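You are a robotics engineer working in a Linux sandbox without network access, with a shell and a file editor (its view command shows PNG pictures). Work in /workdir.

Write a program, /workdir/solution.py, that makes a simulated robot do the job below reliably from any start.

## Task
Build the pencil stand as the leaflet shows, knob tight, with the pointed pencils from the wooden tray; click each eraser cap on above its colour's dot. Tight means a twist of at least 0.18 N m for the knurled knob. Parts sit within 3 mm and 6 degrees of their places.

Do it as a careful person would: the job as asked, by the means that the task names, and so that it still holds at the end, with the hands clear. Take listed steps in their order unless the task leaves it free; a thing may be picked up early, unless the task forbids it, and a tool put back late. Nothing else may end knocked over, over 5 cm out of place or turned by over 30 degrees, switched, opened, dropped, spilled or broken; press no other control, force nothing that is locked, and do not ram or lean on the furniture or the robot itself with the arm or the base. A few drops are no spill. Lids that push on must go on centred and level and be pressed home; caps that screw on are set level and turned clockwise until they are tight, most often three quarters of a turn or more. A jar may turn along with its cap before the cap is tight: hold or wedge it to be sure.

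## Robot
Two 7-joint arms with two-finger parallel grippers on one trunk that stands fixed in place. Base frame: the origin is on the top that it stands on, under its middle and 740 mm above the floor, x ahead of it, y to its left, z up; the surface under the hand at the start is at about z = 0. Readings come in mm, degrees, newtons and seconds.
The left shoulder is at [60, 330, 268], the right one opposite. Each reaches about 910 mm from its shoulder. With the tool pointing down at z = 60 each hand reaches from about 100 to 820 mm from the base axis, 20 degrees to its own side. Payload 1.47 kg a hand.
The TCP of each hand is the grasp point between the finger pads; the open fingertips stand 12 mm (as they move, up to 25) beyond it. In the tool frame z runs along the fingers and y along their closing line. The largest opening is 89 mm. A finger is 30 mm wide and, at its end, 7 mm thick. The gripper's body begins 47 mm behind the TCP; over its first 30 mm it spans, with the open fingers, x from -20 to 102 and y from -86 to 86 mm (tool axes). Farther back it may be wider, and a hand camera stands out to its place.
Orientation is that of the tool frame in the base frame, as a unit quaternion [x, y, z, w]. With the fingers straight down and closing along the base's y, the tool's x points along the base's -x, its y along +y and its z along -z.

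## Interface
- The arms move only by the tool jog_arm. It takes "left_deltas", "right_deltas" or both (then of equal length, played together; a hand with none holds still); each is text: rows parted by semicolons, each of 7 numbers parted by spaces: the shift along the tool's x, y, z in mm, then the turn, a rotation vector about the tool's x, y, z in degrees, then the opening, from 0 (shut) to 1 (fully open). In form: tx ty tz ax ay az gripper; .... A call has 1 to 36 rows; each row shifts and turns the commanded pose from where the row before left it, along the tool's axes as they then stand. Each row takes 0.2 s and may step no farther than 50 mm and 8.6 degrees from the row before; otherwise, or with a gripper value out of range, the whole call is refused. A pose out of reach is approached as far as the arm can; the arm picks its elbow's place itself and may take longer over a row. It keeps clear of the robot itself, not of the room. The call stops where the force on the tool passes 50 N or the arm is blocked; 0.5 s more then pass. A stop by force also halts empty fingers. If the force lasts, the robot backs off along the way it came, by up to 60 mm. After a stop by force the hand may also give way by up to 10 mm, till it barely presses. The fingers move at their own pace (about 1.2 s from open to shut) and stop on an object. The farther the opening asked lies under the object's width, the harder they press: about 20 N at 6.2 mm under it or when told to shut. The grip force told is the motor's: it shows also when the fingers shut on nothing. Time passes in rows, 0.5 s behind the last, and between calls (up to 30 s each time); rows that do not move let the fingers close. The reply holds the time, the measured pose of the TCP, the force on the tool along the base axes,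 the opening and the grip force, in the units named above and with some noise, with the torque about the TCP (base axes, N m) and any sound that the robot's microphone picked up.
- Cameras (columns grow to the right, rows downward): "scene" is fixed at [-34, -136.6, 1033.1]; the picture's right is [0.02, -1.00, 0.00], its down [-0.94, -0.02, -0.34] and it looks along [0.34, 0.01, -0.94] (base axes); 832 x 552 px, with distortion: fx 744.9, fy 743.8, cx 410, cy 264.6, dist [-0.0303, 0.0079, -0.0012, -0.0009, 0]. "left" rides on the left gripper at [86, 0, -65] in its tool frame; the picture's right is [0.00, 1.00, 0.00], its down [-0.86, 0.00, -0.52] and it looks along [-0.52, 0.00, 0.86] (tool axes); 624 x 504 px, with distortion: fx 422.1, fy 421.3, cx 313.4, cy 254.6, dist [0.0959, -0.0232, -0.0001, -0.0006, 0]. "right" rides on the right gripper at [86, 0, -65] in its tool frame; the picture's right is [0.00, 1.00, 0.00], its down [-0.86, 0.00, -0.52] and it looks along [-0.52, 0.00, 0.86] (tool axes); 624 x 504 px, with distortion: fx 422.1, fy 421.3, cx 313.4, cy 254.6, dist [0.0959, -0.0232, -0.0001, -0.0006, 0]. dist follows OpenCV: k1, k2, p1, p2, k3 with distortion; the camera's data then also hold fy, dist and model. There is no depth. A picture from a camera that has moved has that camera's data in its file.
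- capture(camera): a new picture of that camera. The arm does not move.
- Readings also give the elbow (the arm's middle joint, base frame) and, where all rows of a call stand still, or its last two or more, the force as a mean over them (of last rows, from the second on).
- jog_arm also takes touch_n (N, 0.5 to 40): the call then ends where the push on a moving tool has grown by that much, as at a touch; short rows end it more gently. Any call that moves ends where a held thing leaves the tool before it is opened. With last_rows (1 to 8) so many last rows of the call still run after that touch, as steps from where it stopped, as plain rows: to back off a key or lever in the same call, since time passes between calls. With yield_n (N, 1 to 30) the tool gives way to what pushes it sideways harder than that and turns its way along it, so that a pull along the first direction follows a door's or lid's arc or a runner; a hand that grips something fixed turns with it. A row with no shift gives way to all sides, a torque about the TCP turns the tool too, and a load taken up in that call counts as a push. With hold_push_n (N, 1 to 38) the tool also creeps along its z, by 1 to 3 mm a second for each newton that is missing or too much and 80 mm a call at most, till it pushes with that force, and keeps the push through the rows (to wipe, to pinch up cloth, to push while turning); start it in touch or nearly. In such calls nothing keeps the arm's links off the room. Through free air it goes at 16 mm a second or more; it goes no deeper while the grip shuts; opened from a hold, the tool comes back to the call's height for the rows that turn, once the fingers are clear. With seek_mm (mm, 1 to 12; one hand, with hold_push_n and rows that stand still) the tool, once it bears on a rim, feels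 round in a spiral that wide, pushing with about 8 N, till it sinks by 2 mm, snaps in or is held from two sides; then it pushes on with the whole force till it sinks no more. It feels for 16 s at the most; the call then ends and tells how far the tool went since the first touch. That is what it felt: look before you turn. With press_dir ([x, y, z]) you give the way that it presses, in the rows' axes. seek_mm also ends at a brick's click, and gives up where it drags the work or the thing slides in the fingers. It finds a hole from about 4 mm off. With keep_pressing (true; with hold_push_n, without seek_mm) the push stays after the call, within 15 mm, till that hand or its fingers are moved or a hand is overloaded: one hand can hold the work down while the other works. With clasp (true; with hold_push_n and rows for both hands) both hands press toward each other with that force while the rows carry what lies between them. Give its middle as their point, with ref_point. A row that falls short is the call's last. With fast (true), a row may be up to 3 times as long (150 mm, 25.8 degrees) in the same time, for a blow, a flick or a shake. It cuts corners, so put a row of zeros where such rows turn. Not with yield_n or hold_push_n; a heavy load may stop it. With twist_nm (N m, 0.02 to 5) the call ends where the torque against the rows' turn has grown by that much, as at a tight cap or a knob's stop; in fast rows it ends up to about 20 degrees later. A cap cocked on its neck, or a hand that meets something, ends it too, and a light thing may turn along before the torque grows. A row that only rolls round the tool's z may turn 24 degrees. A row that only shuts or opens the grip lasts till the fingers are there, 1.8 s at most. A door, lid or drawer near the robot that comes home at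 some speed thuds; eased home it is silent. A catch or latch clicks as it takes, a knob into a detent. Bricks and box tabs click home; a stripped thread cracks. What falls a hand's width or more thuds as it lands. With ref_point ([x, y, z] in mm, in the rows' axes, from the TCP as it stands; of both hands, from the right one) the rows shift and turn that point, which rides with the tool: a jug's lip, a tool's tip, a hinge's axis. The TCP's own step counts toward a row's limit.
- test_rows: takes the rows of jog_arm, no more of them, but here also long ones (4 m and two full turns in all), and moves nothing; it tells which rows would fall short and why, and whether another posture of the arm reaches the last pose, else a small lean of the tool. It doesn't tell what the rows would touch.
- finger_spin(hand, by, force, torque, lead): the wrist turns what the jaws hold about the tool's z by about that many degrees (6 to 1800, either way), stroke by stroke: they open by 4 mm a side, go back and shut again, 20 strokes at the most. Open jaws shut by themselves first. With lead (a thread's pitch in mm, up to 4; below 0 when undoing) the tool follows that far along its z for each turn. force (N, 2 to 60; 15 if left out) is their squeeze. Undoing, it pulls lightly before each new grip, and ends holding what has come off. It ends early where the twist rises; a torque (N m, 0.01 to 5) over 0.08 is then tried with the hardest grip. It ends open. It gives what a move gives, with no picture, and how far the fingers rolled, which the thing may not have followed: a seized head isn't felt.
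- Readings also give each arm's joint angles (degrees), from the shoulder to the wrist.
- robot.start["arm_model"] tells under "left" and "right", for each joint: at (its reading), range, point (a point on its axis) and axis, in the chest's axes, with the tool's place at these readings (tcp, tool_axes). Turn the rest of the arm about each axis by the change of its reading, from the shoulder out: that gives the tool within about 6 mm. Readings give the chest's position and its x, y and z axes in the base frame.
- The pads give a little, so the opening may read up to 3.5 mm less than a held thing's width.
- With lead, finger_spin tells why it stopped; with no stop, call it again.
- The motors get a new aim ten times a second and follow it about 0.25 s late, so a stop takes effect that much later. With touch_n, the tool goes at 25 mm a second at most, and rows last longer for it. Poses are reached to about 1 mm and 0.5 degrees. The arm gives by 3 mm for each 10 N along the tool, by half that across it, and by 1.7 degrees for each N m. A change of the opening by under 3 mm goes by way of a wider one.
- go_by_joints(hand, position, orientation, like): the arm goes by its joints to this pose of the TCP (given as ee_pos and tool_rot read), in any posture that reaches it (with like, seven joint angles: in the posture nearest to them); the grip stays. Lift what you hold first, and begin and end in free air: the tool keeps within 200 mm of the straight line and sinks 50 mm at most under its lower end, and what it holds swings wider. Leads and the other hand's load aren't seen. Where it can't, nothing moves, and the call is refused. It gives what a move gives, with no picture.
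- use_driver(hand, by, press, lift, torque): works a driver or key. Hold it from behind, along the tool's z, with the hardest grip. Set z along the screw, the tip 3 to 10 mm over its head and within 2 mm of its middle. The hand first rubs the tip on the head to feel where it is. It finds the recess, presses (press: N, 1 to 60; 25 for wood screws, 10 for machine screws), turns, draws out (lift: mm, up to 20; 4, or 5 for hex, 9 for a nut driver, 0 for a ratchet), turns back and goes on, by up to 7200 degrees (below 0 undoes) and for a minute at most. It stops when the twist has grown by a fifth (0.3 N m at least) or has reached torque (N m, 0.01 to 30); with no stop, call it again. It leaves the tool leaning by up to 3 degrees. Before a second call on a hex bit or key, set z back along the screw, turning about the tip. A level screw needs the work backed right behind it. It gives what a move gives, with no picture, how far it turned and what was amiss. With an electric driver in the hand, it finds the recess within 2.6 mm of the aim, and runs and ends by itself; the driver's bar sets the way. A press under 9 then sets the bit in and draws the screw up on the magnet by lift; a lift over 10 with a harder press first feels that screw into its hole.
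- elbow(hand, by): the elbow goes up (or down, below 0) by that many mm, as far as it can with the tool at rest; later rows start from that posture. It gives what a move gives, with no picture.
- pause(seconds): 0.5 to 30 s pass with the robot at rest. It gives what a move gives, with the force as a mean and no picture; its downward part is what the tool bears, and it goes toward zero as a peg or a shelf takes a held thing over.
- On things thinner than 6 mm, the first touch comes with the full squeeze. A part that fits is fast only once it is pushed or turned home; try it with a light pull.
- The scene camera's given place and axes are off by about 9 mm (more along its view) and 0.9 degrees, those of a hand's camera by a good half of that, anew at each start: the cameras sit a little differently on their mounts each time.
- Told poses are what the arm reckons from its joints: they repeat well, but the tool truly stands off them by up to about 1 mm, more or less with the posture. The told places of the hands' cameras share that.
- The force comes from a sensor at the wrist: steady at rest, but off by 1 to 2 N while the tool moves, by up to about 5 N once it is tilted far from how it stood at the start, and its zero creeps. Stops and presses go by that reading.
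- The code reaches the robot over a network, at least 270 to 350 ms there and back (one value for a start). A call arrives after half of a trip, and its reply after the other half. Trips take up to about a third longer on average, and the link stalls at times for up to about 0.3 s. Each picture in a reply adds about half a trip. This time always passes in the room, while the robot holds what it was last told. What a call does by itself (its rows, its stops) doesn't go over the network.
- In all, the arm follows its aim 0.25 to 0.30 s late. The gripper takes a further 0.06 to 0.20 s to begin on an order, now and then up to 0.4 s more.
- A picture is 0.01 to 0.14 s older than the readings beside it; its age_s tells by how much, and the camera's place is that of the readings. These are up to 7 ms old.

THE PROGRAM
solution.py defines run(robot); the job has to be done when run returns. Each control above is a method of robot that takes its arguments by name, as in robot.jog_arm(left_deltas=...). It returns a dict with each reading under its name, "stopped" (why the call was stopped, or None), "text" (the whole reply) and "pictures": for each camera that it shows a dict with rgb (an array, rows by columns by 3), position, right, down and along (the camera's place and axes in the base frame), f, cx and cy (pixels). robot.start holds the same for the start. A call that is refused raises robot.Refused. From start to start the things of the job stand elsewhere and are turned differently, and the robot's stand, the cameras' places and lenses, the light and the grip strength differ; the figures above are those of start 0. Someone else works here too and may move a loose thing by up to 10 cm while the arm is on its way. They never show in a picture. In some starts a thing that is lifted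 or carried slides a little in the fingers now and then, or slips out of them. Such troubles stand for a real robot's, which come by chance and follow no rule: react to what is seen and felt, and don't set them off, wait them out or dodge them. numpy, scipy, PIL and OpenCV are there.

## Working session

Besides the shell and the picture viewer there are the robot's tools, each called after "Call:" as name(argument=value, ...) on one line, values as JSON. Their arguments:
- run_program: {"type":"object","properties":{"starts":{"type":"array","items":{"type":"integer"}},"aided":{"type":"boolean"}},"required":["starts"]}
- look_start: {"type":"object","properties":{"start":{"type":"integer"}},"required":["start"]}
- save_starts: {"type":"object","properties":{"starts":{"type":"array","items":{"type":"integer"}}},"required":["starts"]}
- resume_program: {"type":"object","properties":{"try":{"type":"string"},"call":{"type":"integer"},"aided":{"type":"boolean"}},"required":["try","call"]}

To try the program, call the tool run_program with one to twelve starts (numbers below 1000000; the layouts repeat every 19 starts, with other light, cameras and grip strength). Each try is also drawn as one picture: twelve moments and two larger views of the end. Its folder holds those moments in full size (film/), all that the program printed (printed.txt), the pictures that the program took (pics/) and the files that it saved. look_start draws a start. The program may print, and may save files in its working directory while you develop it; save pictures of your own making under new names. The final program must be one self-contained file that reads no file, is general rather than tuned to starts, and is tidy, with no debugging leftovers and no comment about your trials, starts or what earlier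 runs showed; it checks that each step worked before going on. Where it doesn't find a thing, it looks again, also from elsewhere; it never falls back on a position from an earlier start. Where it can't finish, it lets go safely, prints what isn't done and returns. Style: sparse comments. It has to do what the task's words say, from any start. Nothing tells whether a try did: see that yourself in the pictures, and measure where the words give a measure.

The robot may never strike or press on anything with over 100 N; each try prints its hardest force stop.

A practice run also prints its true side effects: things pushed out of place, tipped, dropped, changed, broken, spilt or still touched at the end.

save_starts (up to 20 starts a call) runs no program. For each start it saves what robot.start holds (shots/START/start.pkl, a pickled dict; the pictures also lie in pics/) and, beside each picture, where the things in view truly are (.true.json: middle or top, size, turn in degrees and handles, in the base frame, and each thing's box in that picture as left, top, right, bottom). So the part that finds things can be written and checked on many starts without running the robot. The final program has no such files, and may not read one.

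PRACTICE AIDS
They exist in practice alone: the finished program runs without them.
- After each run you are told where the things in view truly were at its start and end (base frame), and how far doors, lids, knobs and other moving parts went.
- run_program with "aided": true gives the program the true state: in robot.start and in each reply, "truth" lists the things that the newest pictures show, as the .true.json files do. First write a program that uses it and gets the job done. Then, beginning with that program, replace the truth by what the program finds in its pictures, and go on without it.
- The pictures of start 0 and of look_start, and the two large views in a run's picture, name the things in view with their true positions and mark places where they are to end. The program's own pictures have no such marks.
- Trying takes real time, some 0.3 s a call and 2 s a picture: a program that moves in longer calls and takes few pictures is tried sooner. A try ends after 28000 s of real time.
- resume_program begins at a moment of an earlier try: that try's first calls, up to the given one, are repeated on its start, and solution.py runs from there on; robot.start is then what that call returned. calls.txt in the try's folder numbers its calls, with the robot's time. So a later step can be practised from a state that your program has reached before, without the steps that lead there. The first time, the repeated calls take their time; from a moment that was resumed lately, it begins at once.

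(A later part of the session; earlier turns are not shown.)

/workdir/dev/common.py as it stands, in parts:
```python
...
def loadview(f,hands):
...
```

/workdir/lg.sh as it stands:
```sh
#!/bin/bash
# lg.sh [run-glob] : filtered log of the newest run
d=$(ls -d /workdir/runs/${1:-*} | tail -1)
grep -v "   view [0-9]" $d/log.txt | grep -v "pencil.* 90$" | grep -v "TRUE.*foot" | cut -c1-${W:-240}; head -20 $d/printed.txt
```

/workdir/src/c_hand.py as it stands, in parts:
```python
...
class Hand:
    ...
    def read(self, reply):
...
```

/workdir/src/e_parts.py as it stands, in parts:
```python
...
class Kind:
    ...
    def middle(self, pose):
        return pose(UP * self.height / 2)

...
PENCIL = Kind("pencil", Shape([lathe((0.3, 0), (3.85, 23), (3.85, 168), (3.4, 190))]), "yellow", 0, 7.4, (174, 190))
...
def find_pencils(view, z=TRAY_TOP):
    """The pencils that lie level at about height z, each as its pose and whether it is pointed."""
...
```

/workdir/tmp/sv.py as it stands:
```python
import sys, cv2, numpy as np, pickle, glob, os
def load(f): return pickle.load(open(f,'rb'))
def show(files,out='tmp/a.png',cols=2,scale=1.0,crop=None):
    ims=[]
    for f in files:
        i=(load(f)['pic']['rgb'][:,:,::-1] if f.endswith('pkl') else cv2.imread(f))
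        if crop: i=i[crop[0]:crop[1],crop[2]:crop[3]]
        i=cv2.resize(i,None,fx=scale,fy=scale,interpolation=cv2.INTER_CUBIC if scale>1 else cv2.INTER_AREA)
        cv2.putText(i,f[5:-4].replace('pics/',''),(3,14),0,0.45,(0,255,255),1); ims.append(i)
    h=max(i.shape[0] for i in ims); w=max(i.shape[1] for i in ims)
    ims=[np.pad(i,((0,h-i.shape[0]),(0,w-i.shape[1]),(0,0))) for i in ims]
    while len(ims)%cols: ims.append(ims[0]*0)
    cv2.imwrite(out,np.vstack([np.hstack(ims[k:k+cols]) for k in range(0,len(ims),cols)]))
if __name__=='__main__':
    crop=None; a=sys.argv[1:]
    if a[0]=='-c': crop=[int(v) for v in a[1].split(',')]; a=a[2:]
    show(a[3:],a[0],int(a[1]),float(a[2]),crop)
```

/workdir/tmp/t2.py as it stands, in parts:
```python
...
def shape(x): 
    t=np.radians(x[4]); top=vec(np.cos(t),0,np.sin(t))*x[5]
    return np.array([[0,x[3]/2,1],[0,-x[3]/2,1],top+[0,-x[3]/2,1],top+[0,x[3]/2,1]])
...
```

Call:
run_program(starts=[1,2,3,4], aided=true)

```text
start 1: the program ran to its end; ended at 161 s after 90 calls; force stops 0; side effects: none; picture: runs/015_start1/film.png
truly, at the start (base frame, mm): socket disc middle [199.0, -188.0, 14.0], turned -85.0 degrees; brass spacer middle [268.0, -38.0, 13.0], turned 79.0 degrees; guide disc middle [39.0, -147.0, 13.0], turned 23.0 degrees; top collar middle [429.0, -321.0, 10.0], turned 108.0 degrees; pointed pencil middle [288.0, -534.0, 35.0], turned 160.0 degrees; pointed pencil middle [280.0, -565.0, 35.0], turned -20.0 degrees; pointed pencil middle [258.0, -625.0, 35.0], turned 160.0 degrees; pointed pencil middle [246.0, -655.0, 35.0], turned 160.0 degrees; pointed pencil middle [227.0, -716.0, 34.0], turned -20.0 degrees; pointed pencil middle [212.0, -745.0, 35.0], turned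 160.0 degrees; knurled knob middle [364.0, 62.0, 13.0], turned 65.0 degrees; small sign middle [320.0, -44.0, 20.0], turned 57.0 degrees; eraser cap middle [543.0, -145.0, 13.0], turned -70.0 degrees; eraser cap middle [552.0, -91.0, 13.0], turned 89.0 degrees; eraser cap middle [384.0, -242.0, 13.0], turned 93.0 degrees; eraser cap middle [483.0, 64.0, 13.0], turned 98.0 degrees
truly, at the end (base frame, mm): socket disc middle [200.0, -185.0, 14.0], turned -83.0 degrees; brass spacer middle [268.0, -38.0, 13.0], turned 79.0 degrees; guide disc middle [39.0, -147.0, 13.0], turned 23.0 degrees; top collar middle [429.0, -321.0, 10.0], turned 108.0 degrees; pointed pencil middle [288.0, -534.0, 35.0], turned 160.0 degrees; pointed pencil middle [280.0, -565.0, 35.0], turned -20.0 degrees; pointed pencil middle [258.0, -625.0, 35.0], turned 160.0 degrees; pointed pencil middle [246.0, -655.0, 35.0], turned 160.0 degrees; pointed pencil middle [227.0, -716.0, 34.0], turned -20.0 degrees; pointed pencil middle [212.0, -745.0, 35.0], turned 160.0 degrees; small sign middle [320.0, -44.0, 20.0], turned 57.0 degrees; eraser cap middle [543.0, -145.0, 13.0], turned -70.0 degrees; eraser cap middle [552.0, -91.0, 13.0], turned 89.0 degrees; eraser cap middle [384.0, -242.0, 13.0], turned 93.0 degrees; eraser cap middle [483.0, 64.0, 13.0], turned 98.0 degrees; eraser cap middle [381.0, -179.0, 13.0], turned -62.0 degrees
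Traceback (most recent call last):
  File "solution.py", line 1599, in run
    step(*args); job.done=n+1; checkpoint(job,str(n+1))
    ~~~~^^^^^^^
  File "solution.py", line 1427, in stack
    self.mount(kind, Seat(self, z * UP, np.arange(0, 360, kind.period or 15), STUD_TOP - z, ["post"]), insert)
    ~~~~~~~~~~^^^^^^^^^^^^^^^^^^^^^^^^^^^^^^^^^^^^^^^^^^^^^^^^^^^^^^^^^^^^^^^^^^^^^^^^^^^^^^^^^^^^^^^^^^^^^^^^
  File "solution.py", line 1380, in mount
    plan = self.take(kind, seat)
  File "solution.py", line 1332, in take
    plan, pose = self.approach(kind, seat)
                 ~~~~~~~~~~~~~^^^^^^^^^^^^
  File "solution.py", line 1274, in approach
    pose = self.locate(kind)
  File "solution.py", line 1175, in locate
    self.survey(wanted, times, until=lambda view: self.spot(kind, least, view)) or self.spot(kind, least - 0.1)
    ~~~~~~~~~~~^^^^^^^^^^^^^^^^^^^^^^^^^^^^^^^^^^^^^^^^^^^^^^^^^^^^^^^^^^^^^^^^
  File "solution.py", line 961, in survey
    self.use(hand).go(tool, q)
    ~~~~~~~~~~~~~~~~~^^^^^^^^^
  File "solution.py", line 342, in go
    self.reach(pose, like)
    ~~~~~~~~~~^^^^^^^^^^^^
  File "solution.py", line 356, in reach
    raise Trouble(f"the {self.side} arm was stopped on its way")
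<run_path>.Trouble: the right arm was stopped on its way

start 2: the program ran to its end; ended at 606 s after 246 calls; force stops 0; side effects: none; picture: runs/015_start2/film.png
truly, at the start (base frame, mm): socket disc middle [285.0, 270.0, 14.0], turned -90.0 degrees; brass spacer middle [454.0, -17.0, 13.0], turned -111.0 degrees; guide disc middle [323.0, 418.0, 13.0], turned -166.0 degrees; top collar middle [594.0, 411.0, 10.0], turned -92.0 degrees; pointed pencil middle [267.0, -32.0, 35.0], turned 169.0 degrees; pointed pencil middle [263.0, -64.0, 35.0], turned -11.0 degrees; pointed pencil middle [250.0, -126.0, 35.0], turned 169.0 degrees; pointed pencil middle [242.0, -158.0, 35.0], turned 169.0 degrees; pointed pencil middle [232.0, -221.0, 34.0], turned -11.0 degrees; pointed pencil middle [222.0, -251.0, 35.0], turned 169.0 degrees; knurled knob middle [397.0, -21.0, 13.0], turned 92.0 degrees; small sign middle [141.0, 110.0, 20.0], turned 171.0 degrees; eraser cap middle [422.0, 168.0, 13.0], turned 79.0 degrees; eraser cap middle [507.0, 397.0, 13.0], turned -58.0 degrees; eraser cap middle [481.0, 167.0, 13.0], turned -174.0 degrees; eraser cap middle [377.0, 279.0, 13.0], turned 106.0 degrees
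truly, at the end (base frame, mm): socket disc middle [320.0, 105.0, 28.0], turned -29.0 degrees; guide disc middle [320.0, 105.0, 81.0], turned 151.0 degrees; top collar middle [320.0, 105.0, 104.0], turned -155.0 degrees; pointed pencil middle [267.0, -32.0, 35.0], turned 169.0 degrees; pointed pencil middle [263.0, -64.0, 35.0], turned -11.0 degrees; pointed pencil middle [250.0, -126.0, 35.0], turned 169.0 degrees; pointed pencil middle [242.0, -158.0, 35.0], turned 169.0 degrees; pointed pencil middle [232.0, -221.0, 34.0], turned -11.0 degrees; pointed pencil middle [222.0, -251.0, 35.0], turned 169.0 degrees; knurled knob middle [320.0, 105.0, 126.0], turned 57.0 degrees; small sign middle [320.0, 105.0, 150.0], turned -90.0 degrees; eraser cap middle [422.0, 168.0, 13.0], turned 79.0 degrees; eraser cap middle [507.0, 397.0, 13.0], turned -58.0 degrees; eraser cap middle [481.0, 167.0, 13.0], turned -174.0 degrees; eraser cap middle [101.0, 424.0, 13.0], turned 102.0 degrees; eraser cap middle [377.0, 279.0, 13.0], turned 106.0 degrees
Traceback (most recent call last):
  File "solution.py", line 1599, in run
    step(*args); job.done=n+1; checkpoint(job,str(n+1))
    ~~~~^^^^^^^
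  File "solution.py", line 1479, in stand_pencil
    self.mount(PENCIL, Seat(self, self.holes[colour], np.arange(0, 360, 15), GUIDE_TOP - PENCIL_FOOT), insert)
    ~~~~~~~~~~^^^^^^^^^^^^^^^^^^^^^^^^^^^^^^^^^^^^^^^^^^^^^^^^^^^^^^^^^^^^^^^^^^^^^^^^^^^^^^^^^^^^^^^^^^^^^^^^
  File "solution.py", line 1380, in mount
    plan = self.take(kind, seat)
  File "solution.py", line 1332, in take
    plan, pose = self.approach(kind, seat)
                 ~~~~~~~~~~~~~^^^^^^^^^^^^
  File "solution.py", line 1300, in approach
    raise Trouble(f"the {kind.name} wasn't found again")
<run_path>.Trouble: the pencil wasn't found again

start 3: the program ran to its end; ended at 320 s after 171 calls; force stops 0; side effects: none; picture: runs/015_start3/film.png
truly, at the start (base frame, mm): socket disc middle [292.0, 375.0, 14.0], turned 177.0 degrees; brass spacer middle [284.0, 282.0, 13.0], turned 16.0 degrees; guide disc middle [71.0, 459.0, 13.0], turned 108.0 degrees; top collar middle [507.0, 497.0, 10.0], turned 122.0 degrees; pointed pencil middle [346.0, -29.0, 35.0], turned 164.0 degrees; pointed pencil middle [340.0, -60.0, 35.0], turned -16.0 degrees; pointed pencil middle [321.0, -121.0, 35.0], turned 164.0 degrees; pointed pencil middle [311.0, -152.0, 35.0], turned 164.0 degrees; pointed pencil middle [295.0, -214.0, 34.0], turned -16.0 degrees; pointed pencil middle [283.0, -243.0, 35.0], turned 164.0 degrees; knurled knob middle [583.0, 420.0, 13.0], turned 160.0 degrees; small sign middle [247.0, 520.0, 20.0], turned 103.0 degrees; eraser cap middle [315.0, 511.0, 13.0], turned 56.0 degrees; eraser cap middle [456.0, 325.0, 13.0], turned 49.0 degrees; eraser cap middle [384.0, 395.0, 13.0], turned -109.0 degrees; eraser cap middle [527.0, 453.0, 13.0],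 turned -83.0 degrees
truly, at the end (base frame, mm): socket disc middle [270.0, 155.0, 28.0], turned 150.0 degrees; guide disc middle [270.0, 155.0, 81.0], turned -30.0 degrees; top collar middle [270.0, 154.0, 104.0], turned 106.0 degrees; pointed pencil middle [346.0, -29.0, 35.0], turned 164.0 degrees; pointed pencil middle [340.0, -60.0, 35.0], turned -16.0 degrees; pointed pencil middle [321.0, -121.0, 35.0], turned 164.0 degrees; pointed pencil middle [311.0, -152.0, 35.0], turned 164.0 degrees; pointed pencil middle [295.0, -214.0, 34.0], turned -16.0 degrees; pointed pencil middle [283.0, -243.0, 35.0], turned 164.0 degrees; knurled knob middle [583.0, 420.0, 13.0], turned 160.0 degrees; small sign middle [247.0, 520.0, 20.0], turned 103.0 degrees; eraser cap middle [315.0, 511.0, 13.0], turned 56.0 degrees; eraser cap middle [456.0, 325.0, 13.0], turned 49.0 degrees; eraser cap middle [527.0, 453.0, 13.0], turned -83.0 degrees; eraser cap middle [81.0, 193.0, 13.0], turned 35.0 degrees; pencil stand foot middle [270.0, 155.0, 62.0], turned -90.0 degrees
Traceback (most recent call last):
  File "solution.py", line 1599, in run
    step(*args); job.done=n+1; checkpoint(job,str(n+1))
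    ~~~~^^^^^^^
  File "solution.py", line 1446, in screw_knob
    self.mount(KNOB, Seat(self, 114 * UP, np.arange(0, 360, 15), 10, ["post"]), insert)
    ~~~~~~~~~~^^^^^^^^^^^^^^^^^^^^^^^^^^^^^^^^^^^^^^^^^^^^^^^^^^^^^^^^^^^^^^^^^^^^^^^^^
  File "solution.py", line 1380, in mount
    plan = self.take(kind, seat)
  File "solution.py", line 1334, in take
    raise Trouble(f"no hand can take the {kind.name}")
<run_path>.Trouble: no hand can take the knob

start 4: the program ran to its end; ended at 1367 s after 706 calls; force stops 0; side effects: none; picture: runs/015_start4/film.png
truly, at the start (base frame, mm): socket disc middle [288.0, 55.0, 14.0], turned -90.0 degrees; brass spacer middle [175.0, 2.0, 13.0], turned 110.0 degrees; guide disc middle [116.0, 179.0, 13.0], turned 75.0 degrees; top collar middle [474.0, -93.0, 10.0], turned -86.0 degrees; pointed pencil middle [334.0, -254.0, 35.0], turned 176.0 degrees; pointed pencil middle [334.0, -286.0, 35.0], turned -4.0 degrees; pointed pencil middle [329.0, -350.0, 35.0], turned 176.0 degrees; pointed pencil middle [325.0, -382.0, 35.0], turned 176.0 degrees; pointed pencil middle [323.0, -446.0, 34.0], turned -4.0 degrees; pointed pencil middle [316.0, -477.0, 35.0], turned 176.0 degrees; knurled knob middle [569.0, 232.0, 13.0], turned -69.0 degrees; small sign middle [319.0, 308.0, 20.0], turned -177.0 degrees; eraser cap middle [433.0, -54.0, 13.0], turned -128.0 degrees; eraser cap middle [411.0, 194.0, 13.0], turned 162.0 degrees; eraser cap middle [176.0, -101.0, 13.0], turned -120.0 degrees; eraser cap middle [290.0, 155.0, 13.0], turned -177.0 degrees
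truly, at the end (base frame, mm): socket disc middle [320.0, -95.0, 28.0], turned -90.0 degrees; guide disc middle [320.0, -95.0, 81.0], turned 90.0 degrees; top collar middle [321.0, -95.0, 104.0], turned -41.0 degrees; pointed pencil middle [322.0, -139.0, 113.0], turned 121.0 degrees; pointed pencil middle [282.0, -116.0, 113.0], turned -30.0 degrees; pointed pencil middle [357.0, -116.0, 113.0], turned 150.0 degrees; pointed pencil middle [281.0, -73.0, 113.0], turned -58.0 degrees; pointed pencil middle [322.0, -50.0, 113.0], turned -72.0 degrees; pointed pencil middle [357.0, -72.0, 113.0], turned 165.0 degrees; knurled knob middle [320.0, -95.0, 126.0], turned -133.0 degrees; small sign middle [320.0, -95.0, 150.0], turned -90.0 degrees; eraser cap middle [324.0, -138.0, 210.0], turned -88.0 degrees; eraser cap middle [356.0, -114.0, 210.0], turned 90.0 degrees; eraser cap middle [367.0, -74.0, 93.0], turned -82.0 degrees; eraser cap middle [324.0, -49.0, 210.0], turned -67.0 degrees; eraser cap middle [280.0, -83.0, 86.0], turned 105.0 degrees
```

```bash
cd /workdir; for d in runs/015_*; do echo == $d; grep -E "STEP|FINISHED|Error|Trouble|DROPPED|SLIP" $d/log.txt | cut -c1-150 | tail -12; done
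```

```text
== runs/015_start1
STEP 0 finding the kit real 0 cpu 0
STEP 1 the socket disc real 103 cpu 16
  # DROPPED [ 200.3 -185.5  152. ]
    raise Trouble(f"the {self.side} arm was stopped on its way")
<run_path>.Trouble: the right arm was stopped on its way
== runs/015_start2
STEP 0 finding the kit real 0 cpu 0
STEP 1 the socket disc real 109 cpu 23
STEP 2 the brass spacer real 164 cpu 24
STEP 3 the guide disc real 198 cpu 24
STEP 4 the top collar real 232 cpu 25
STEP 5 the knob real 263 cpu 25
STEP 6 the sign real 440 cpu 26
STEP 7 measuring the guide disc real 479 cpu 26
STEP 8 the green pencil real 484 cpu 27
    raise Trouble(f"the {kind.name} wasn't found again")
<run_path>.Trouble: the pencil wasn't found again
== runs/015_start3
STEP 0 finding the kit real 0 cpu 0
STEP 1 the socket disc real 112 cpu 30
STEP 2 the brass spacer real 171 cpu 31
STEP 3 the guide disc real 210 cpu 31
STEP 4 the top collar real 248 cpu 32
STEP 5 the knob real 276 cpu 33
    raise Trouble(f"no hand can take the {kind.name}")
<run_path>.Trouble: no hand can take the knob
== runs/015_start4
STEP 14 the red cap real 795 cpu 49
STEP 15 the orange cap real 835 cpu 50
STEP 16 the green cap real 875 cpu 51
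STEP 17 the blue cap real 928 cpu 52
   TRUE held blue cap [320.0, -51.0, 250.0] yaw -67.0 tilt 0 err [ 0.1 -0.   3.5] tool [ 0.1  0.1 -3.5] SLIP
STEP 18 the purple cap real 977 cpu 53
   TRUE held purple cap [367.0, -74.0, 93.0] yaw -82.0 tilt 0 err [  77.  -229.1   22.7] tool [-233.4   63.3  -22.1] SLIP
   TRUE held purple cap [324.0, -49.0, 210.0] yaw -67.0 tilt 1 err [ 42.   23.8 -36.5] tool [ 42.2 -23.6  36.4] SLIP
STEP 19 the pink cap real 1041 cpu 54
   TRUE held pink cap [367.0, -74.0, 93.0] yaw -82.0 tilt 0 err [  10.  -260.2   24.1] tool [-179.4 -188.7  -24.6] SLIP
   TRUE held pink cap [324.0, -138.0, 210.0] yaw -88.0 tilt 1 err [ 42.7 -21.3 -36.4] tool [42.7 21.4 36.2] SLIP
FINISHED real 1074 cpu 55
```

```bash
cd /workdir && W=200 ./lg.sh 015_start1 | sed -n '/STEP 1 /,/Traceback/p' | tail -22 | cut -c1-330; grep -A1 DROPPED -B2 runs/015_start1/log.txt | cut -c100-500;  echo; W=200 ./lg.sh 015_start2 | sed -n '/STEP 8 /,/Traceback/p' | grep -v "go [rl]" | head -20; grep "tray" runs/015_start*/log.txt; grep "spot knob" runs/015_start3/log.txt
```

```text
72 136s park/go l [-9.3, 724.0, 400.0] [-100, -14, 0, 103, 0, 91, 0] -> [-8.3, 724.3, 399.7] F [0.0, 0.2, -0.1] Tz 0.0 gap 88.9 
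73 138s approach/go r [320.8, -524.7, 283.8] [-38, -27, -2, 133, 4, 78, 23] -> [321.6, -523.8, 283.4] F [-0.1, -0.3, 0.1] Tz -0.01 gap 88.9 
74 140s approach/go r [263.2, -224.4, 155.2] [20, -40, 0, 163, 9, 65, 45] -> [262.9, -224.5, 154.9] F [-0.3, -0.7, -0.6] Tz -0.01 gap 88.9 
75 142s approach/set_fingers r {2x[0 0 0 0 0 0 0.55]} -> [263.1, -224.9, 154.8] F [-0.5, -0.4, -0.3] Tz -0.01 gap 48.8 
  # sight socket disc False 0.91 [ 199.32 -187.85    0.  ]
  # refined socket disc [ 198.74 -188.21   13.6 ] 34.88 0.0 0.99
   TRUE  socket disc [199.0, -188.0, 14.0] yaw -85.0 tilt 0 err [0.3 0.2 0.4]
78 146s approach/go r [200.7, -185.9, 101.9] [47, -9, 0, 150, -2, 74, -2] -> [200.4, -186.1, 101.9] F [0.0, -0.6, -0.7] Tz -0.03 gap 48.8 
  # refined socket disc [ 198.86 -188.36   13.71] 34.78 0.0 0.74
   TRUE  socket disc [199.0, -188.0, 14.0] yaw -85.0 tilt 0 err [0.1 0.4 0.3]
81 149s grip/slide r {2x[7.41 0.1 10.61 0.03 0 0.04 0.55]} -> [200.8, -185.7, 76.2] F [0.5, -0.5, 0.1] Tz -0.07 gap 48.8 
82 152s grip/slide r {11x[1.67 -0 2.38 0 0 -0 0.55], touch_n: 5} -> [200.5, -186.0, 44.0] F [0.5, -0.6, -0.5] Tz -0.07 gap 48.8 
83 154s grip/set_fingers r {2x[0 0 0 0 0 0 0]} -> [200.7, -185.8, 43.8] F [0.4, -0.7, 0.3] Tz -0.05 gap 32.8 
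  # gripped 32.8 34 [-0.12  0.25 -0.17]
84 156s take/slide r {3x[-11.09 -0 -15.84 0 0 0 0]} -> [200.3, -186.1, 101.9] F [0.3, -0.7, -1.4] Tz -0.06 gap 32.8 
  # in hand [-0.2  -0.26  0.08] [-0.09 -0.02 -0.16] 0.64 32.8
   TRUE held socket disc [198.0, -188.0, 72.0] yaw -85.0 tilt 0 err [-0.4  0.6  0.4] tool [-0.1 -0.7 -0.4] 
87 159s mount/go r [200.4, -186.3, 151.7] [47, -16, 0, 147, -2, 84, -2] -> [200.3, -185.5, 152.0] F [0.4, -0.4, -0.6] Tz -0.05 gap 25.3 
  # DROPPED [ 200.3 -185.5  152. ]
  # spot socket disc 0 0.0 None
88 160s survey/go r [236.4, -87.2, 345.0] [54, -44, 0, 137, 0, 77, 0] -> [200.8, -185.8, 152.4] F [1.3, 0.0, 0.7] Tz -0.09 gap 0.0 stopped (right hand): the held thing left the tool
Traceback (most recent call last):
7 -0.4] 
 [0.4, -0.4, -0.6] Tz -0.05 gap 25.3 



STEP 8 the green pencil real 484 cpu 27
227 578s approach/set_fingers r {2x[0 0 0 0 0 0 0.26]} -> [267.3, -33.6, 199.6] F [-0.5, -0.5, 0.1] Tz 0.0 gap 22.9 
237 593s survey/set_fingers r {2x[0 0 0 0 0 0 1]} -> [302.4, -153.4, 344.9] F [-0.5, -0.6, -0.1] Tz -0.05 gap 88.9 
241 600s approach/set_fingers r {2x[0 0 0 0 0 0 0.26]} -> [221.5, -251.6, 199.4] F [-0.5, -0.7, -0.1] Tz -0.03 gap 22.4 
Traceback (most recent call last):
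runs/015_start1/log.txt:  # tray 8 0.63 [ 251.15 -639.04    0.  ] -19.79
runs/015_start2/log.txt:  # tray 5 0.51 [ 245.54 -140.95    0.  ] -11.62
runs/015_start3/log.txt:  # tray 8 0.64 [ 315.   -137.37    0.  ] -16.23
runs/015_start4/log.txt:  # tray 8 0.56 [ 325.8  -365.43    0.  ] -4.05
  # spot knob 58 0.67 (array([583.51, 417.94,  11.92]), 144.50000000000003)
```

```bash
cd /workdir && W=210 ./lg.sh 015_start4 | sed -n '/STEP 8 /,$p' | grep -E "STEP|lowered|TRUE (held|placed)|top|check|snap|in hand|gripped" | cut -c1-170 | head -150
```

```text
STEP 8 the green pencil real 476 cpu 23
  # gripped 6.9 7.7 [-0.78  0.1   0.12]
  # in hand [ 0.85 -0.16 -0.58] [ 0.06  0.14 -0.  ] 1.0 6.9
   TRUE held pencil [317.0, -477.0, 93.0] yaw -92.0 tilt 90 err [ 0.7 -0.  -0.1] tool [ 0.6 -0.  -0.3] 
  # in hand [ 0.07 -0.37 -0.36] [ 0.08 -0.05 -0.  ] 0.94 6.9
   TRUE held pencil [358.0, -73.0, 202.0] yaw 165.0 tilt 0 err [ 0.1 -0.3  0.7] tool [ 0.5 -0.3 -0.5] 
287 658s lower/slide r {24x[-2.41 -0 1.68 0 0 0 0], touch_n: 2.5} -> [378.7, -78.3, 246.2] F [-0.6, 0.0, 0.6] Tz -0.04 gap 6.9 stopped in row 11 (right hand): TOUCH
  # lowered [0. 0. 0.] [-1.13  0.15 39.06]
290 662s lower/slide r {16x[-2.36 0 1.65 -0 0 0 0], touch_n: 2.5} -> [379.8, -78.7, 246.1] F [-0.9, 0.1, 0.3] Tz -0.05 gap 6.9 stopped in row 3 (right hand): TOUCH
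  # lowered [1.3 0.  0. ] [-0.03 -0.25 38.96]
293 668s lower/slide r {16x[-2.35 0 1.65 -0 0 0 0], touch_n: 2.5} -> [378.9, -78.2, 207.3] F [-0.7, 0.1, 0.5] Tz -0.02 gap 6.9 stopped in row 16 (right hand): TOUCH
  # lowered [-1.3  0.   0. ] [-0.98 -0.11  0.16]
   TRUE placed pencil [357.0, -72.0, 113.0] yaw 165.0 tilt 2 err [-1.5  0.8  0.5]
STEP 9 the blue pencil real 541 cpu 31
  # gripped 6.9 7.7 [-0.35  0.66  0.15]
  # in hand [ 0.95  0.36 -0.41] [-0.23  0.35 -0.  ] 1.0 6.9
   TRUE held pencil [323.0, -446.0, 93.0] yaw -8.0 tilt 90 err [ 0.3 -0.6  0.5] tool [ 0.   0.6 -0.6] 
  # in hand [ 0.28 -0.14 -0.23] [ 0.25  0.29 -0.  ] 1.0 6.9
   TRUE held pencil [321.0, -51.0, 201.0] yaw -75.0 tilt 0 err [ 0.4 -0.2  0.3] tool [ 0.4 -0.4  0.1] 
327 728s lower/slide r {24x[-2.41 -0 1.68 0 0 0 0], touch_n: 2.5} -> [315.2, -29.6, 207.8] F [0.3, 0.3, 0.7] Tz -0.05 gap 6.9 stopped in row 24 (right hand): TOUCH
  # lowered [0. 0. 0.] [ 0.76 -0.52  0.28]
   TRUE placed pencil [321.0, -50.0, 113.0] yaw -75.0 tilt 1 err [0.8 0.6 0.5]
STEP 10 the orange pencil real 584 cpu 34
  # gripped 6.9 7.7 [ 0.54  0.29 -0.17]
  # in hand [ 0.44  0.66 -0.95] [-0.36 -0.21 -0.  ] 1.0 6.9
   TRUE held pencil [328.0, -350.0, 93.0] yaw 175.0 tilt 90 err [ 0.3 -0.7 -0.5] tool [0.6 0.6 0.2] 
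  # in hand [ 0.14  0.   -1.1 ] [-0.06 -0.3   0.  ] 0.84 6.9
   TRUE held pencil [358.0, -118.0, 202.0] yaw 150.0 tilt 1 err [-0.3 -0.6  1. ] tool [ 0.8 -0.7 -0.6] 
352 772s lower/slide r {24x[-2.41 0 1.68 0 0 0 0], touch_n: 2.5} -> [375.1, -127.1, 208.5] F [-1.1, -0.1, 0.7] Tz -0.08 gap 6.9 stopped in row 24 (right hand): TOUCH
  # lowered [0. 0. 0.] [-1.39 -0.14 -0.06]
   TRUE placed pencil [357.0, -116.0, 113.0] yaw 150.0 tilt 1 err [-1.3  1.   0.5]
STEP 11 the purple pencil real 617 cpu 35
  # gripped 6.9 7.7 [-0.05 -0.27 -0.02]
  # in hand [ 0.76 -0.43 -0.66] [0.17 0.23 0.  ] 1.0 6.9
   TRUE held pencil [325.0, -382.0, 92.0] yaw 61.0 tilt 90 err [0.3 0.  0.1] tool [ 0.2 -0.  -0.2] 
  # in hand [ 0.48 -0.32 -0.47] [ 0.03  0.28 -0.  ] 0.94 6.9
   TRUE held pencil [282.0, -73.0, 201.0] yaw -60.0 tilt 0 err [-0.2 -0.4  0.4] tool [ 0.4  0.4 -0.1] 
385 828s lower/slide r {24x[-2.41 -0 1.68 0 0 0 0], touch_n: 2.5} -> [271.3, -53.9, 208.3] F [0.7, 0.7, 0.7] Tz -0.12 gap 6.9 stopped in row 24 (right hand): TOUCH
  # lowered [0. 0. 0.] [0.1  0.12 0.34]
   TRUE placed pencil [282.0, -74.0, 113.0] yaw -60.0 tilt 1 err [ 0.1 -1.5  0.5]
STEP 12 the red pencil real 657 cpu 38
  # gripped 6.9 7.7 [-0.53 -0.55 -0.19]
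  # in hand [ 0.5  -1.43 -0.52] [ 0.78  0.18 -0.  ] 1.0 6.9
   TRUE held pencil [334.0, -254.0, 93.0] yaw 64.0 tilt 90 err [0.1 0.5 0.3] tool [-0.1 -0.5 -0.3] 
  # in hand [-1.4   0.24  0.78] [-0.08 -0.05 -0.  ] 0.85 6.9
   TRUE held pencil [320.0, -140.0, 201.0] yaw 120.0 tilt 0 err [-0.3 -0.8 -0.1] tool [-0.4 -0.7 -0.4] 
416 879s lower/slide r {24x[-2.41 0 1.68 0 0 0 0], touch_n: 2.5} -> [330.2, -157.9, 246.7] F [-0.5, -0.6, 0.7] Tz -0.1 gap 6.9 stopped in row 11 (right hand): TOUCH
  # lowered [0. 0. 0.] [-0.45  0.3  39.29]
419 883s lower/slide r {16x[-2.37 0 1.66 -0 0 0 0], touch_n: 2.5} -> [332.6, -157.4, 246.5] F [-0.7, -0.5, 0.7] Tz -0.11 gap 6.9 stopped in row 3 (right hand): TOUCH
  # lowered [1.3 0.  0. ] [ 2.25  0.64 39.06]
422 886s lower/slide r {16x[-2.36 -0 1.65 0 0 -0 0], touch_n: 2.5} -> [329.4, -158.1, 246.5] F [-0.3, -0.5, 0.7] Tz -0.1 gap 6.9 stopped in row 3 (right hand): TOUCH
  # lowered [-1.3  0.   0. ] [-2.38 -1.   39.05]
425 890s lower/slide r {16x[-2.36 0 1.65 0 0 -0 0], touch_n: 2.5} -> [331.1, -157.1, 246.2] F [-0.7, -0.6, 0.2] Tz -0.11 gap 6.9 stopped in row 3 (right hand): TOUCH
  # lowered [0.65 1.13 0.  ] [ 0.7   0.54 38.72]
428 894s lower/slide r {16x[-2.34 0 1.64 0 0 -0 0], touch_n: 2.5} -> [330.1, -158.7, 246.6] F [-0.7, -0.3, 0.6] Tz -0.12 gap 6.9 stopped in row 3 (right hand): TOUCH
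  # lowered [-0.65 -1.13  0.  ] [-0.06 -0.62 39.15]
431 898s lower/slide r {16x[-2.36 -0 1.65 -0 -0 0 0], touch_n: 2.5} -> [330.0, -156.4, 246.3] F [-0.7, -0.7, 0.5] Tz -0.13 gap 6.9 stopped in row 3 (right hand): TOUCH
  # lowered [-0.65  1.13  0.  ] [-1.76  0.89 38.86]
434 902s lower/slide r {16x[-2.35 -0 1.64 -0 0 0 0], touch_n: 2.5} -> [331.6, -158.7, 246.4] F [-0.4, -0.4, 0.7] Tz -0.08 gap 6.9 stopped in row 3 (right hand): TOUCH
  # lowered [ 0.65 -1.13  0.  ] [ 1.25 -0.66 38.96]
437 908s lower/slide r {16x[-2.35 -0 1.65 0 0 -0 0], touch_n: 2.5} -> [333.1, -157.3, 207.4] F [-0.4, -0.4, 0.7] Tz -0.07 gap 6.9 stopped in row 16 (right hand): TOUCH
  # lowered [2.26 0.82 0.  ] [ 1.18 -0.1  -0.03]
   TRUE placed pencil [322.0, -139.0, 113.0] yaw 121.0 tilt 1 err [ 2.  -0.   0.5]
STEP 13 the pink pencil real 727 cpu 42
  # gripped 6.9 7.7 [ 0.02 -0.12  0.26]
  # in hand [ 0.46 -1.15 -0.9 ] [ 0.6   0.22 -0.  ] 1.0 6.9
   TRUE held pencil [334.0, -286.0, 92.0] yaw -37.0 tilt 90 err [1.1 0.3 0. ] tool [ 0.8 -0.4 -0.6] 
  # in hand [ 0.4  -0.18 -1.02] [-0.1   0.21 -0.  ] 1.0 6.9
   TRUE held pencil [282.0, -117.0, 202.0] yaw -30.0 tilt 0 err [-0.2  0.2  0.8] tool [ 0.5 -0.1 -0.7] 
492 1010s lower/slide r {24x[-2.41 -0 1.68 0 0 0 0], touch_n: 2.5} -> [262.9, -105.2, 207.9] F [1.1, 0.2, 0.8] Tz -0.11 gap 6.9 stopped in row 24 (right hand): TOUCH
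  # lowered [0. 0. 0.] [ 0.52  0.17 -0.02]
   TRUE placed pencil [282.0, -116.0, 113.0] yaw -30.0 tilt 1 err [0.2 0.7 0.5]
STEP 14 the red cap real 795 cpu 49
  # gripped 12.7 12.5 [-0.15  0.22  0.39]
  # in hand [ 0.19  0.01 -0.28] [ 0.25  0.79 -0.52] 1.0 12.7
   TRUE held red cap [433.0, -54.0, 71.0] yaw -128.0 tilt 0 err [ 0.7 -0.2  0.8] tool [ 0.6 -0.3 -0.8] 
  # in hand [ 0.14  0.02 -0.27] [ 0.21  0.71 -0.45] 1.0 12.7
   TRUE held red cap [320.0, -139.0, 247.0] yaw -89.0 tilt 0 err [ 0.1 -0.1  0.1] tool [ 0.1  0.1 -0.1] 
  # top 0.58 0.89 [ 1.37 -0.46  0.1 ] 0.96 [  3.98   1.34 190.08]
527 1070s lower/slide l {10x[0 0 1.96 0 0 0 0], touch_n: 6} -> [322.6, -138.9, 223.9] F [-0.6, -0.4, 0.6] Tz 0.0 gap 12.7 stopped in row 10 (left hand): TOUCH | heard: sn
  # lowered [0. 0. 0.] [-0.62 -0.6   0.39]
  # check red cap [-0.68 -0.47 -0.06] 1.62 0.96
   TRUE placed red cap [324.0, -138.0, 210.0] yaw -88.0 tilt 1 err [0.6 0.2 1. ]
STEP 15 the orange cap real 835 cpu 50
  # gripped 12.7 12.5 [ 0.07 -0.17  1.  ]
  # in hand [-0.04 -0.01 -0.47] [ 0.02  0.39 -0.16] 1.0 12.7
   TRUE held orange cap [410.0, 194.0, 71.0] yaw 162.0 tilt 0 err [-0.2 -0.3  0.6] tool [-0.3 -0.1 -0.6] 
  # in hand [-0.04 -0.17 -0.31] [-0.06  0.98  0.09] 1.0 12.7
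   TRUE held orange cap [358.0, -117.0, 247.0] yaw 90.0 tilt 0 err [-0.4  0.   0.1] tool [-0.4 -0.  -0.1] 
  # top 0.49 0.91 [-1.03  0.06 -0.17] 0.98 [ -2.06   3.14 189.8 ]
561 1128s lower/slide r {10x[0 0 1.96 0 0 0 0], touch_n: 6} -> [356.9, -113.5, 224.6] F [0.2, -0.4, 0.4] Tz 0.0 gap 12.7 stopped in row 10 (right hand): TOUCH | heard: sn
  # lowered [0. 0. 0.] [0.8  0.41 0.75]
  # check orange cap [0.87 0.46 1.38] 0.07 0.84
   TRUE placed orange cap [357.0, -114.0, 210.0] yaw 90.0 tilt 1 err [0.7 0.  1.3]
STEP 16 the green cap real 875 cpu 51
  # gripped 12.0 12.5 [ 0.18  0.1  -0.43]
  # in hand [ 0.52  0.02 -1.02] [ 0.28 -0.53 -0.53] 1.0 12.0
   TRUE held green cap [175.0, -101.0, 71.0] yaw -120.0 tilt 0 err [-0.5  0.1 -0.1] tool [-0.4  0.3  0.1] 
  # in hand [-1.12  0.06  0.55] [-0.04 -4.58 -0.42] 0.91 12.0
   TRUE held green cap [359.0, -73.0, 248.0] yaw -89.0 tilt 0 err [0.1 0.6 0.7] tool [-0.1 -0.6 -0.7] 
  # top 0.52 0.93 [-0.04 -1.02  0.05] 2.61 [  8.62  -1.19 189.85]
  # lowered [0. 0. 0.] [ 0.11 -0.22 -4.38]
  # check green cap [ 0.21 -0.32  0.09] -2.25 0.48
   TRUE placed green cap [356.0, -114.0, 210.0] yaw 90.0 tilt 1 err [-10.4 -39.5   1.2]
STEP 17 the blue cap real 928 cpu 52
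  # gripped 12.7 12.5 [ 0.2  -0.48  0.56]
  # in hand [-0.13  0.06 -0.19] [ 0.1   0.43 -0.25] 1.0 12.7
   TRUE held blue cap [118.0, 84.0, 71.0] yaw -180.0 tilt 0 err [0.5 0.1 0.2] tool [-0.1 -0.5 -0.2] 
  # in hand [-1.8   0.07 -1.24] [ 0.05  0.06 -0.15] 0.71 12.5
   TRUE held blue cap [320.0, -51.0, 250.0] yaw -67.0 tilt 0 err [ 0.1 -0.   3.5] tool [ 0.1  0.1 -3.5] SLIP
  # top 0.62 0.93 [-0.81  0.44 -0.11] 2.4 [  6.98   2.13 189.72]
626 1234s lower/slide l {10x[0 0 1.96 0 0 0 0], touch_n: 6} -> [327.8, -49.6, 232.3] F [-0.2, 0.4, 0.8] Tz -0.01 gap 12.5 stopped in row 8 (left hand): TOUCH
  # lowered [0. 0. 0.] [ 0.51 -0.72  8.97]
629 1238s lower/slide l {8x[-0 -0 2 0 -0 0 0], touch_n: 6} -> [328.4, -48.3, 232.3] F [0.1, 0.4, 1.4] Tz -0.01 gap 12.5 stopped in row 5 (left hand): TOUCH
  # lowered [1.3 0.  0. ] [1.28 0.8  8.96]
632 1243s lower/slide l {8x[0 0 2 0 0 -0 0], touch_n: 6} -> [325.4, -49.2, 221.2] F [-1.3, 0.0, 4.0] Tz -0.01 gap 12.5  | heard: snap
  # lowered [-1.3  0.   0. ] [-2.05 -0.26 -2.13]
  # check blue cap [-1.34 -0.15 -0.37] 4.54 0.69
   TRUE placed blue cap [324.0, -49.0, 210.0] yaw -67.0 tilt 1 err [-2.6 -0.   1.4]
STEP 18 the purple cap real 977 cpu 53
  # gripped 12.7 12.5 [0.22 0.1  0.3 ]
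  # in hand [-0.12  0.02 -0.51] [-0.07  0.77  0.04] 1.0 12.7
   TRUE held purple cap [367.0, -74.0, 93.0] yaw -82.0 tilt 0 err [  77.  -229.1   22.7] tool [-233.4   63.3  -22.1] SLIP
  # in hand [-0.04 -0.02 -0.63] [ 0.04  0.69 -0.2 ] 1.0 12.7
   TRUE held purple cap [324.0, -49.0, 210.0] yaw -67.0 tilt 1 err [ 42.   23.8 -36.5] tool [ 42.2 -23.6  36.4] SLIP
  # top 0.7 0.93 [0.44 0.61 0.02] 2.19 [  6.58  -3.3  189.88]
664 1298s lower/slide r {10x[0 0 1.96 0 0 0 0], touch_n: 6} -> [288.6, -74.4, 234.4] F [-0.1, -0.1, 0.6] Tz -0.01 gap 12.7 stopped in row 6 (right hand): TOUCH
  # lowered [0. 0. 0.] [ 0.6   1.37 11.16]
667 1303s lower/slide r {10x[-0 -0 1.82 0 -0 0 0], touch_n: 6} -> [289.4, -75.5, 234.6] F [-0.3, 0.2, 0.7] Tz -0.02 gap 12.7 stopped in row 5 (right hand): TOUCH
  # lowered [1.3 0.  0. ] [ 1.23 -0.06 11.36]
670 1307s lower/slide r {10x[0 0 1.84 -0 0 -0 0], touch_n: 6} -> [286.5, -75.3, 234.6] F [-0.2, 0.1, 0.7] Tz -0.02 gap 12.7 stopped in row 6 (right hand): TOUCH
  # lowered [-1.3  0.   0. ] [-1.78  0.36 11.36]
  # lowered [0.65 1.13 0.  ] [ 0.75  0.65 -3.74]
  # check purple cap [ 0.14 -1.1  -1.97] 0.74 0.21
   TRUE placed purple cap [324.0, -49.0, 210.0] yaw -67.0 tilt 1 err [35.9 26.6  1.2]
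STEP 19 the pink cap real 1041 cpu 54
  # gripped 12.5 12.5 [ 0.05 -0.27  0.1 ]
  # in hand [ 0.06  0.08 -1.27] [-0.18  1.21  0.29] 1.0 12.5
   TRUE held pink cap [367.0, -74.0, 93.0] yaw -82.0 tilt 0 err [  10.  -260.2   24.1] tool [-179.4 -188.7  -24.6] SLIP
  # in hand [-1.59 -0.08  0.45] [ 0.01 -2.64  0.06] 0.96 12.5
   TRUE held pink cap [324.0, -138.0, 210.0] yaw -88.0 tilt 1 err [ 42.7 -21.3 -36.4] tool [42.7 21.4 36.2] SLIP
  # top 0.64 0.95 [-1.67  0.23 -0.34] 0.74 [ -0.19   2.17 189.65]
699 1355s lower/slide r {10x[0 0 1.96 0 0 0 0], touch_n: 6} -> [282.4, -114.3, 222.1] F [-0.4, -1.0, 0.7] Tz -0.01 gap 12.5 stopped in row 10 (right hand): TOUCH | heard:
  # lowered [0. 0. 0.] [ 0.89  0.23 -0.69]
  # check pink cap [0.98 0.07 0.37] 0.52 0.95
   TRUE placed pink cap [324.0, -138.0, 210.0] yaw -88.0 tilt 1 err [ 42.5 -23.3   1.5]
```

```bash
cd /workdir && ls runs/015_start2 | grep ^v_ | tail -9 | tr '\n' ' '; python3 tmp/sv.py tmp/a.png 3 0.8 $(ls runs/015_start2/v_* | tail -6); cat > tmp/p1.py <<'E'
exec(open('/workdir/dev/common.py').read())
hands={}
for f in sys.argv[1:]:
    v=loadview(f,hands); print(f[-22:],[(np.round(PENCIL.middle(p[0])[:2]).tolist(),p[1],p[2],np.round(p[3],2).tolist()) for p in find_pencils(v)])
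E
python3 tmp/p1.py $(ls runs/015_start2/v_* | tail -6)
```

```text
v_046_insert.pkl v_047_look_at.pkl v_048_look_at.pkl v_049_approach.pkl v_050_approach.pkl v_051_approach.pkl v_052_survey.pkl v_053_approach.pkl v_054_approach.pkl rt2/v_049_approach.pkl [([244.0, -159.0], np.True_, np.float64(151.0), [-0.23, 0.35]), ([276.0, -34.0], np.False_, np.float64(139.5), [-0.18, -0.62]), ([266.0, -64.0], np.True_, np.float64(148.5), [-0.26, 0.14])]
rt2/v_050_approach.pkl [([266.0, -64.0], np.True_, np.float64(150.0), [-0.23, 0.24]), ([270.0, -32.0], np.True_, np.float64(151.0), [-0.19, 0.4]), ([251.0, -159.0], np.False_, np.float64(140.5), [-0.23, -0.48])]
rt2/v_051_approach.pkl [([223.0, -187.0], np.False_, np.float64(174.0), [-0.2, 0.0])]
tart2/v_052_survey.pkl [([223.0, -186.0], np.False_, np.float64(170.5), [-0.3, 0.0]), ([221.0, -251.0], np.True_, np.float64(149.0), [-0.31, 0.34]), ([267.0, -33.0], np.True_, np.float64(150.0), [-0.31, 0.33]), ([232.0, -221.0], np.True_, np.float64(149.5), [-0.29, 0.44])]
rt2/v_053_approach.pkl [([224.0, -187.0], np.False_, np.float64(172.5), [-0.2, 0.0]), ([245.0, -158.0], np.True_, np.float64(149.5), [-0.19, 0.22]), ([252.0, -127.0], np.True_, np.float64(150.0), [-0.22, 0.27])]
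rt2/v_054_approach.pkl [([243.0, -92.0], np.False_, np.float64(172.5), [-0.21, 0.0]), ([266.0, -64.0], np.True_, np.float64(149.5), [-0.21, 0.18]), ([223.0, -186.0], np.False_, np.float64(173.5), [-0.24, 0.0]), ([270.0, -32.0], np.True_, np.float64(150.5), [-0.22, 0.37])]
```

View /workdir/tmp/a.png

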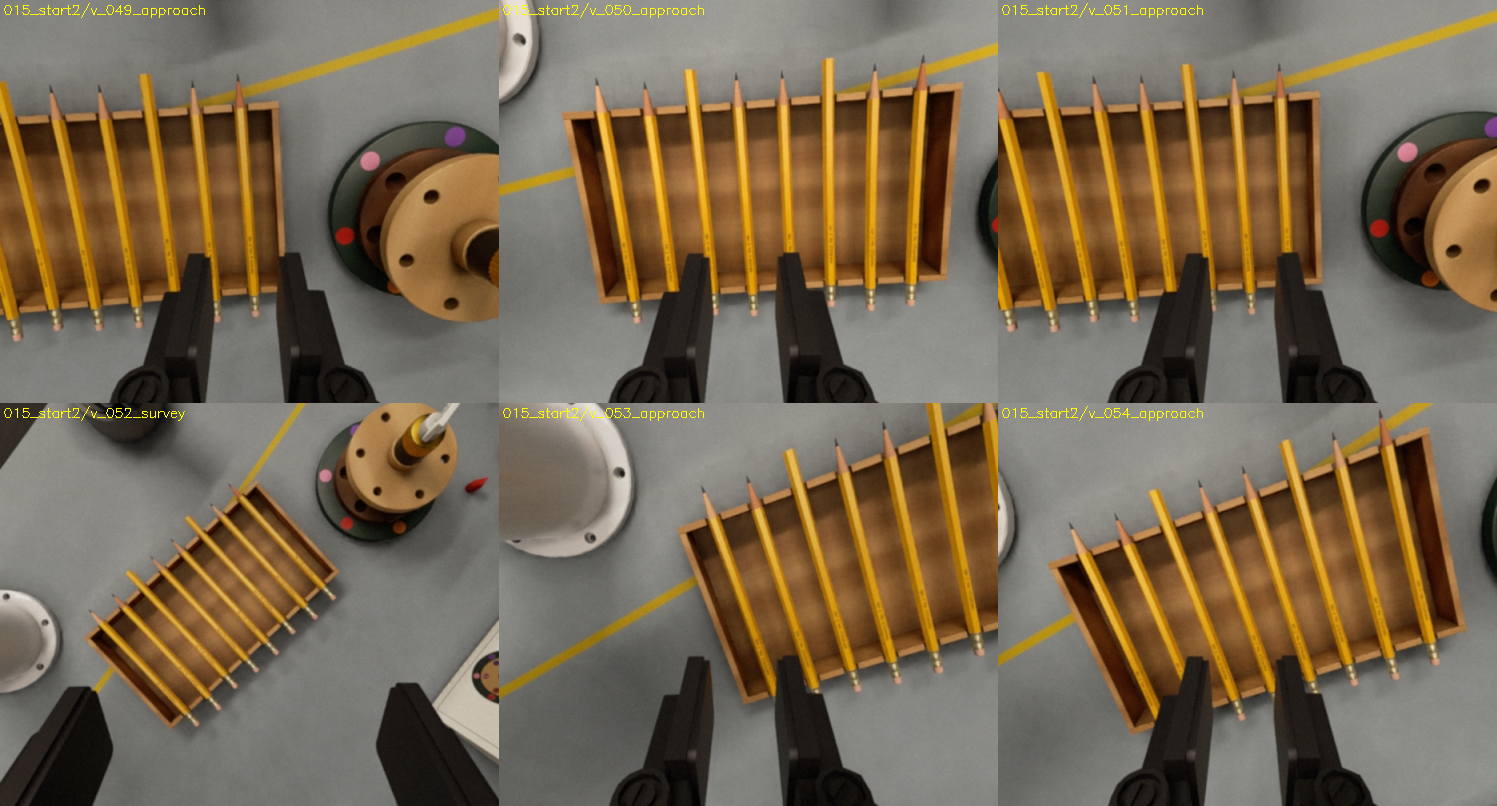

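```bash
cd /workdir && grep -B3 "# top" runs/015_start4/log.txt | grep view | awk '{printf "runs/015_start4/v_%03d_regard.pkl ",$2}' > tmp/l.txt; cat tmp/l.txt; python3 tmp/sv.py -c 130,504,180,450 tmp/a.png 6 1.0 $(cat tmp/l.txt); python3 tmp/sv.py -c 220,330,255,375 tmp/b.png 6 2.25 $(cat tmp/l.txt); python3 -c "
import cv2,numpy as np
a=cv2.imread('tmp/a.png');b=cv2.imread('tmp/b.png');w=min(a.shape[1],b.shape[1]);cv2.imwrite('tmp/a.png',np.vstack([a[:,:w],b[:,:w]]))"
```

```text
runs/015_start4/v_098_regard.pkl runs/015_start4/v_103_regard.pkl runs/015_start4/v_108_regard.pkl runs/015_start4/v_113_regard.pkl runs/015_start4/v_118_regard.pkl runs/015_start4/v_123_regard.pkl 
```

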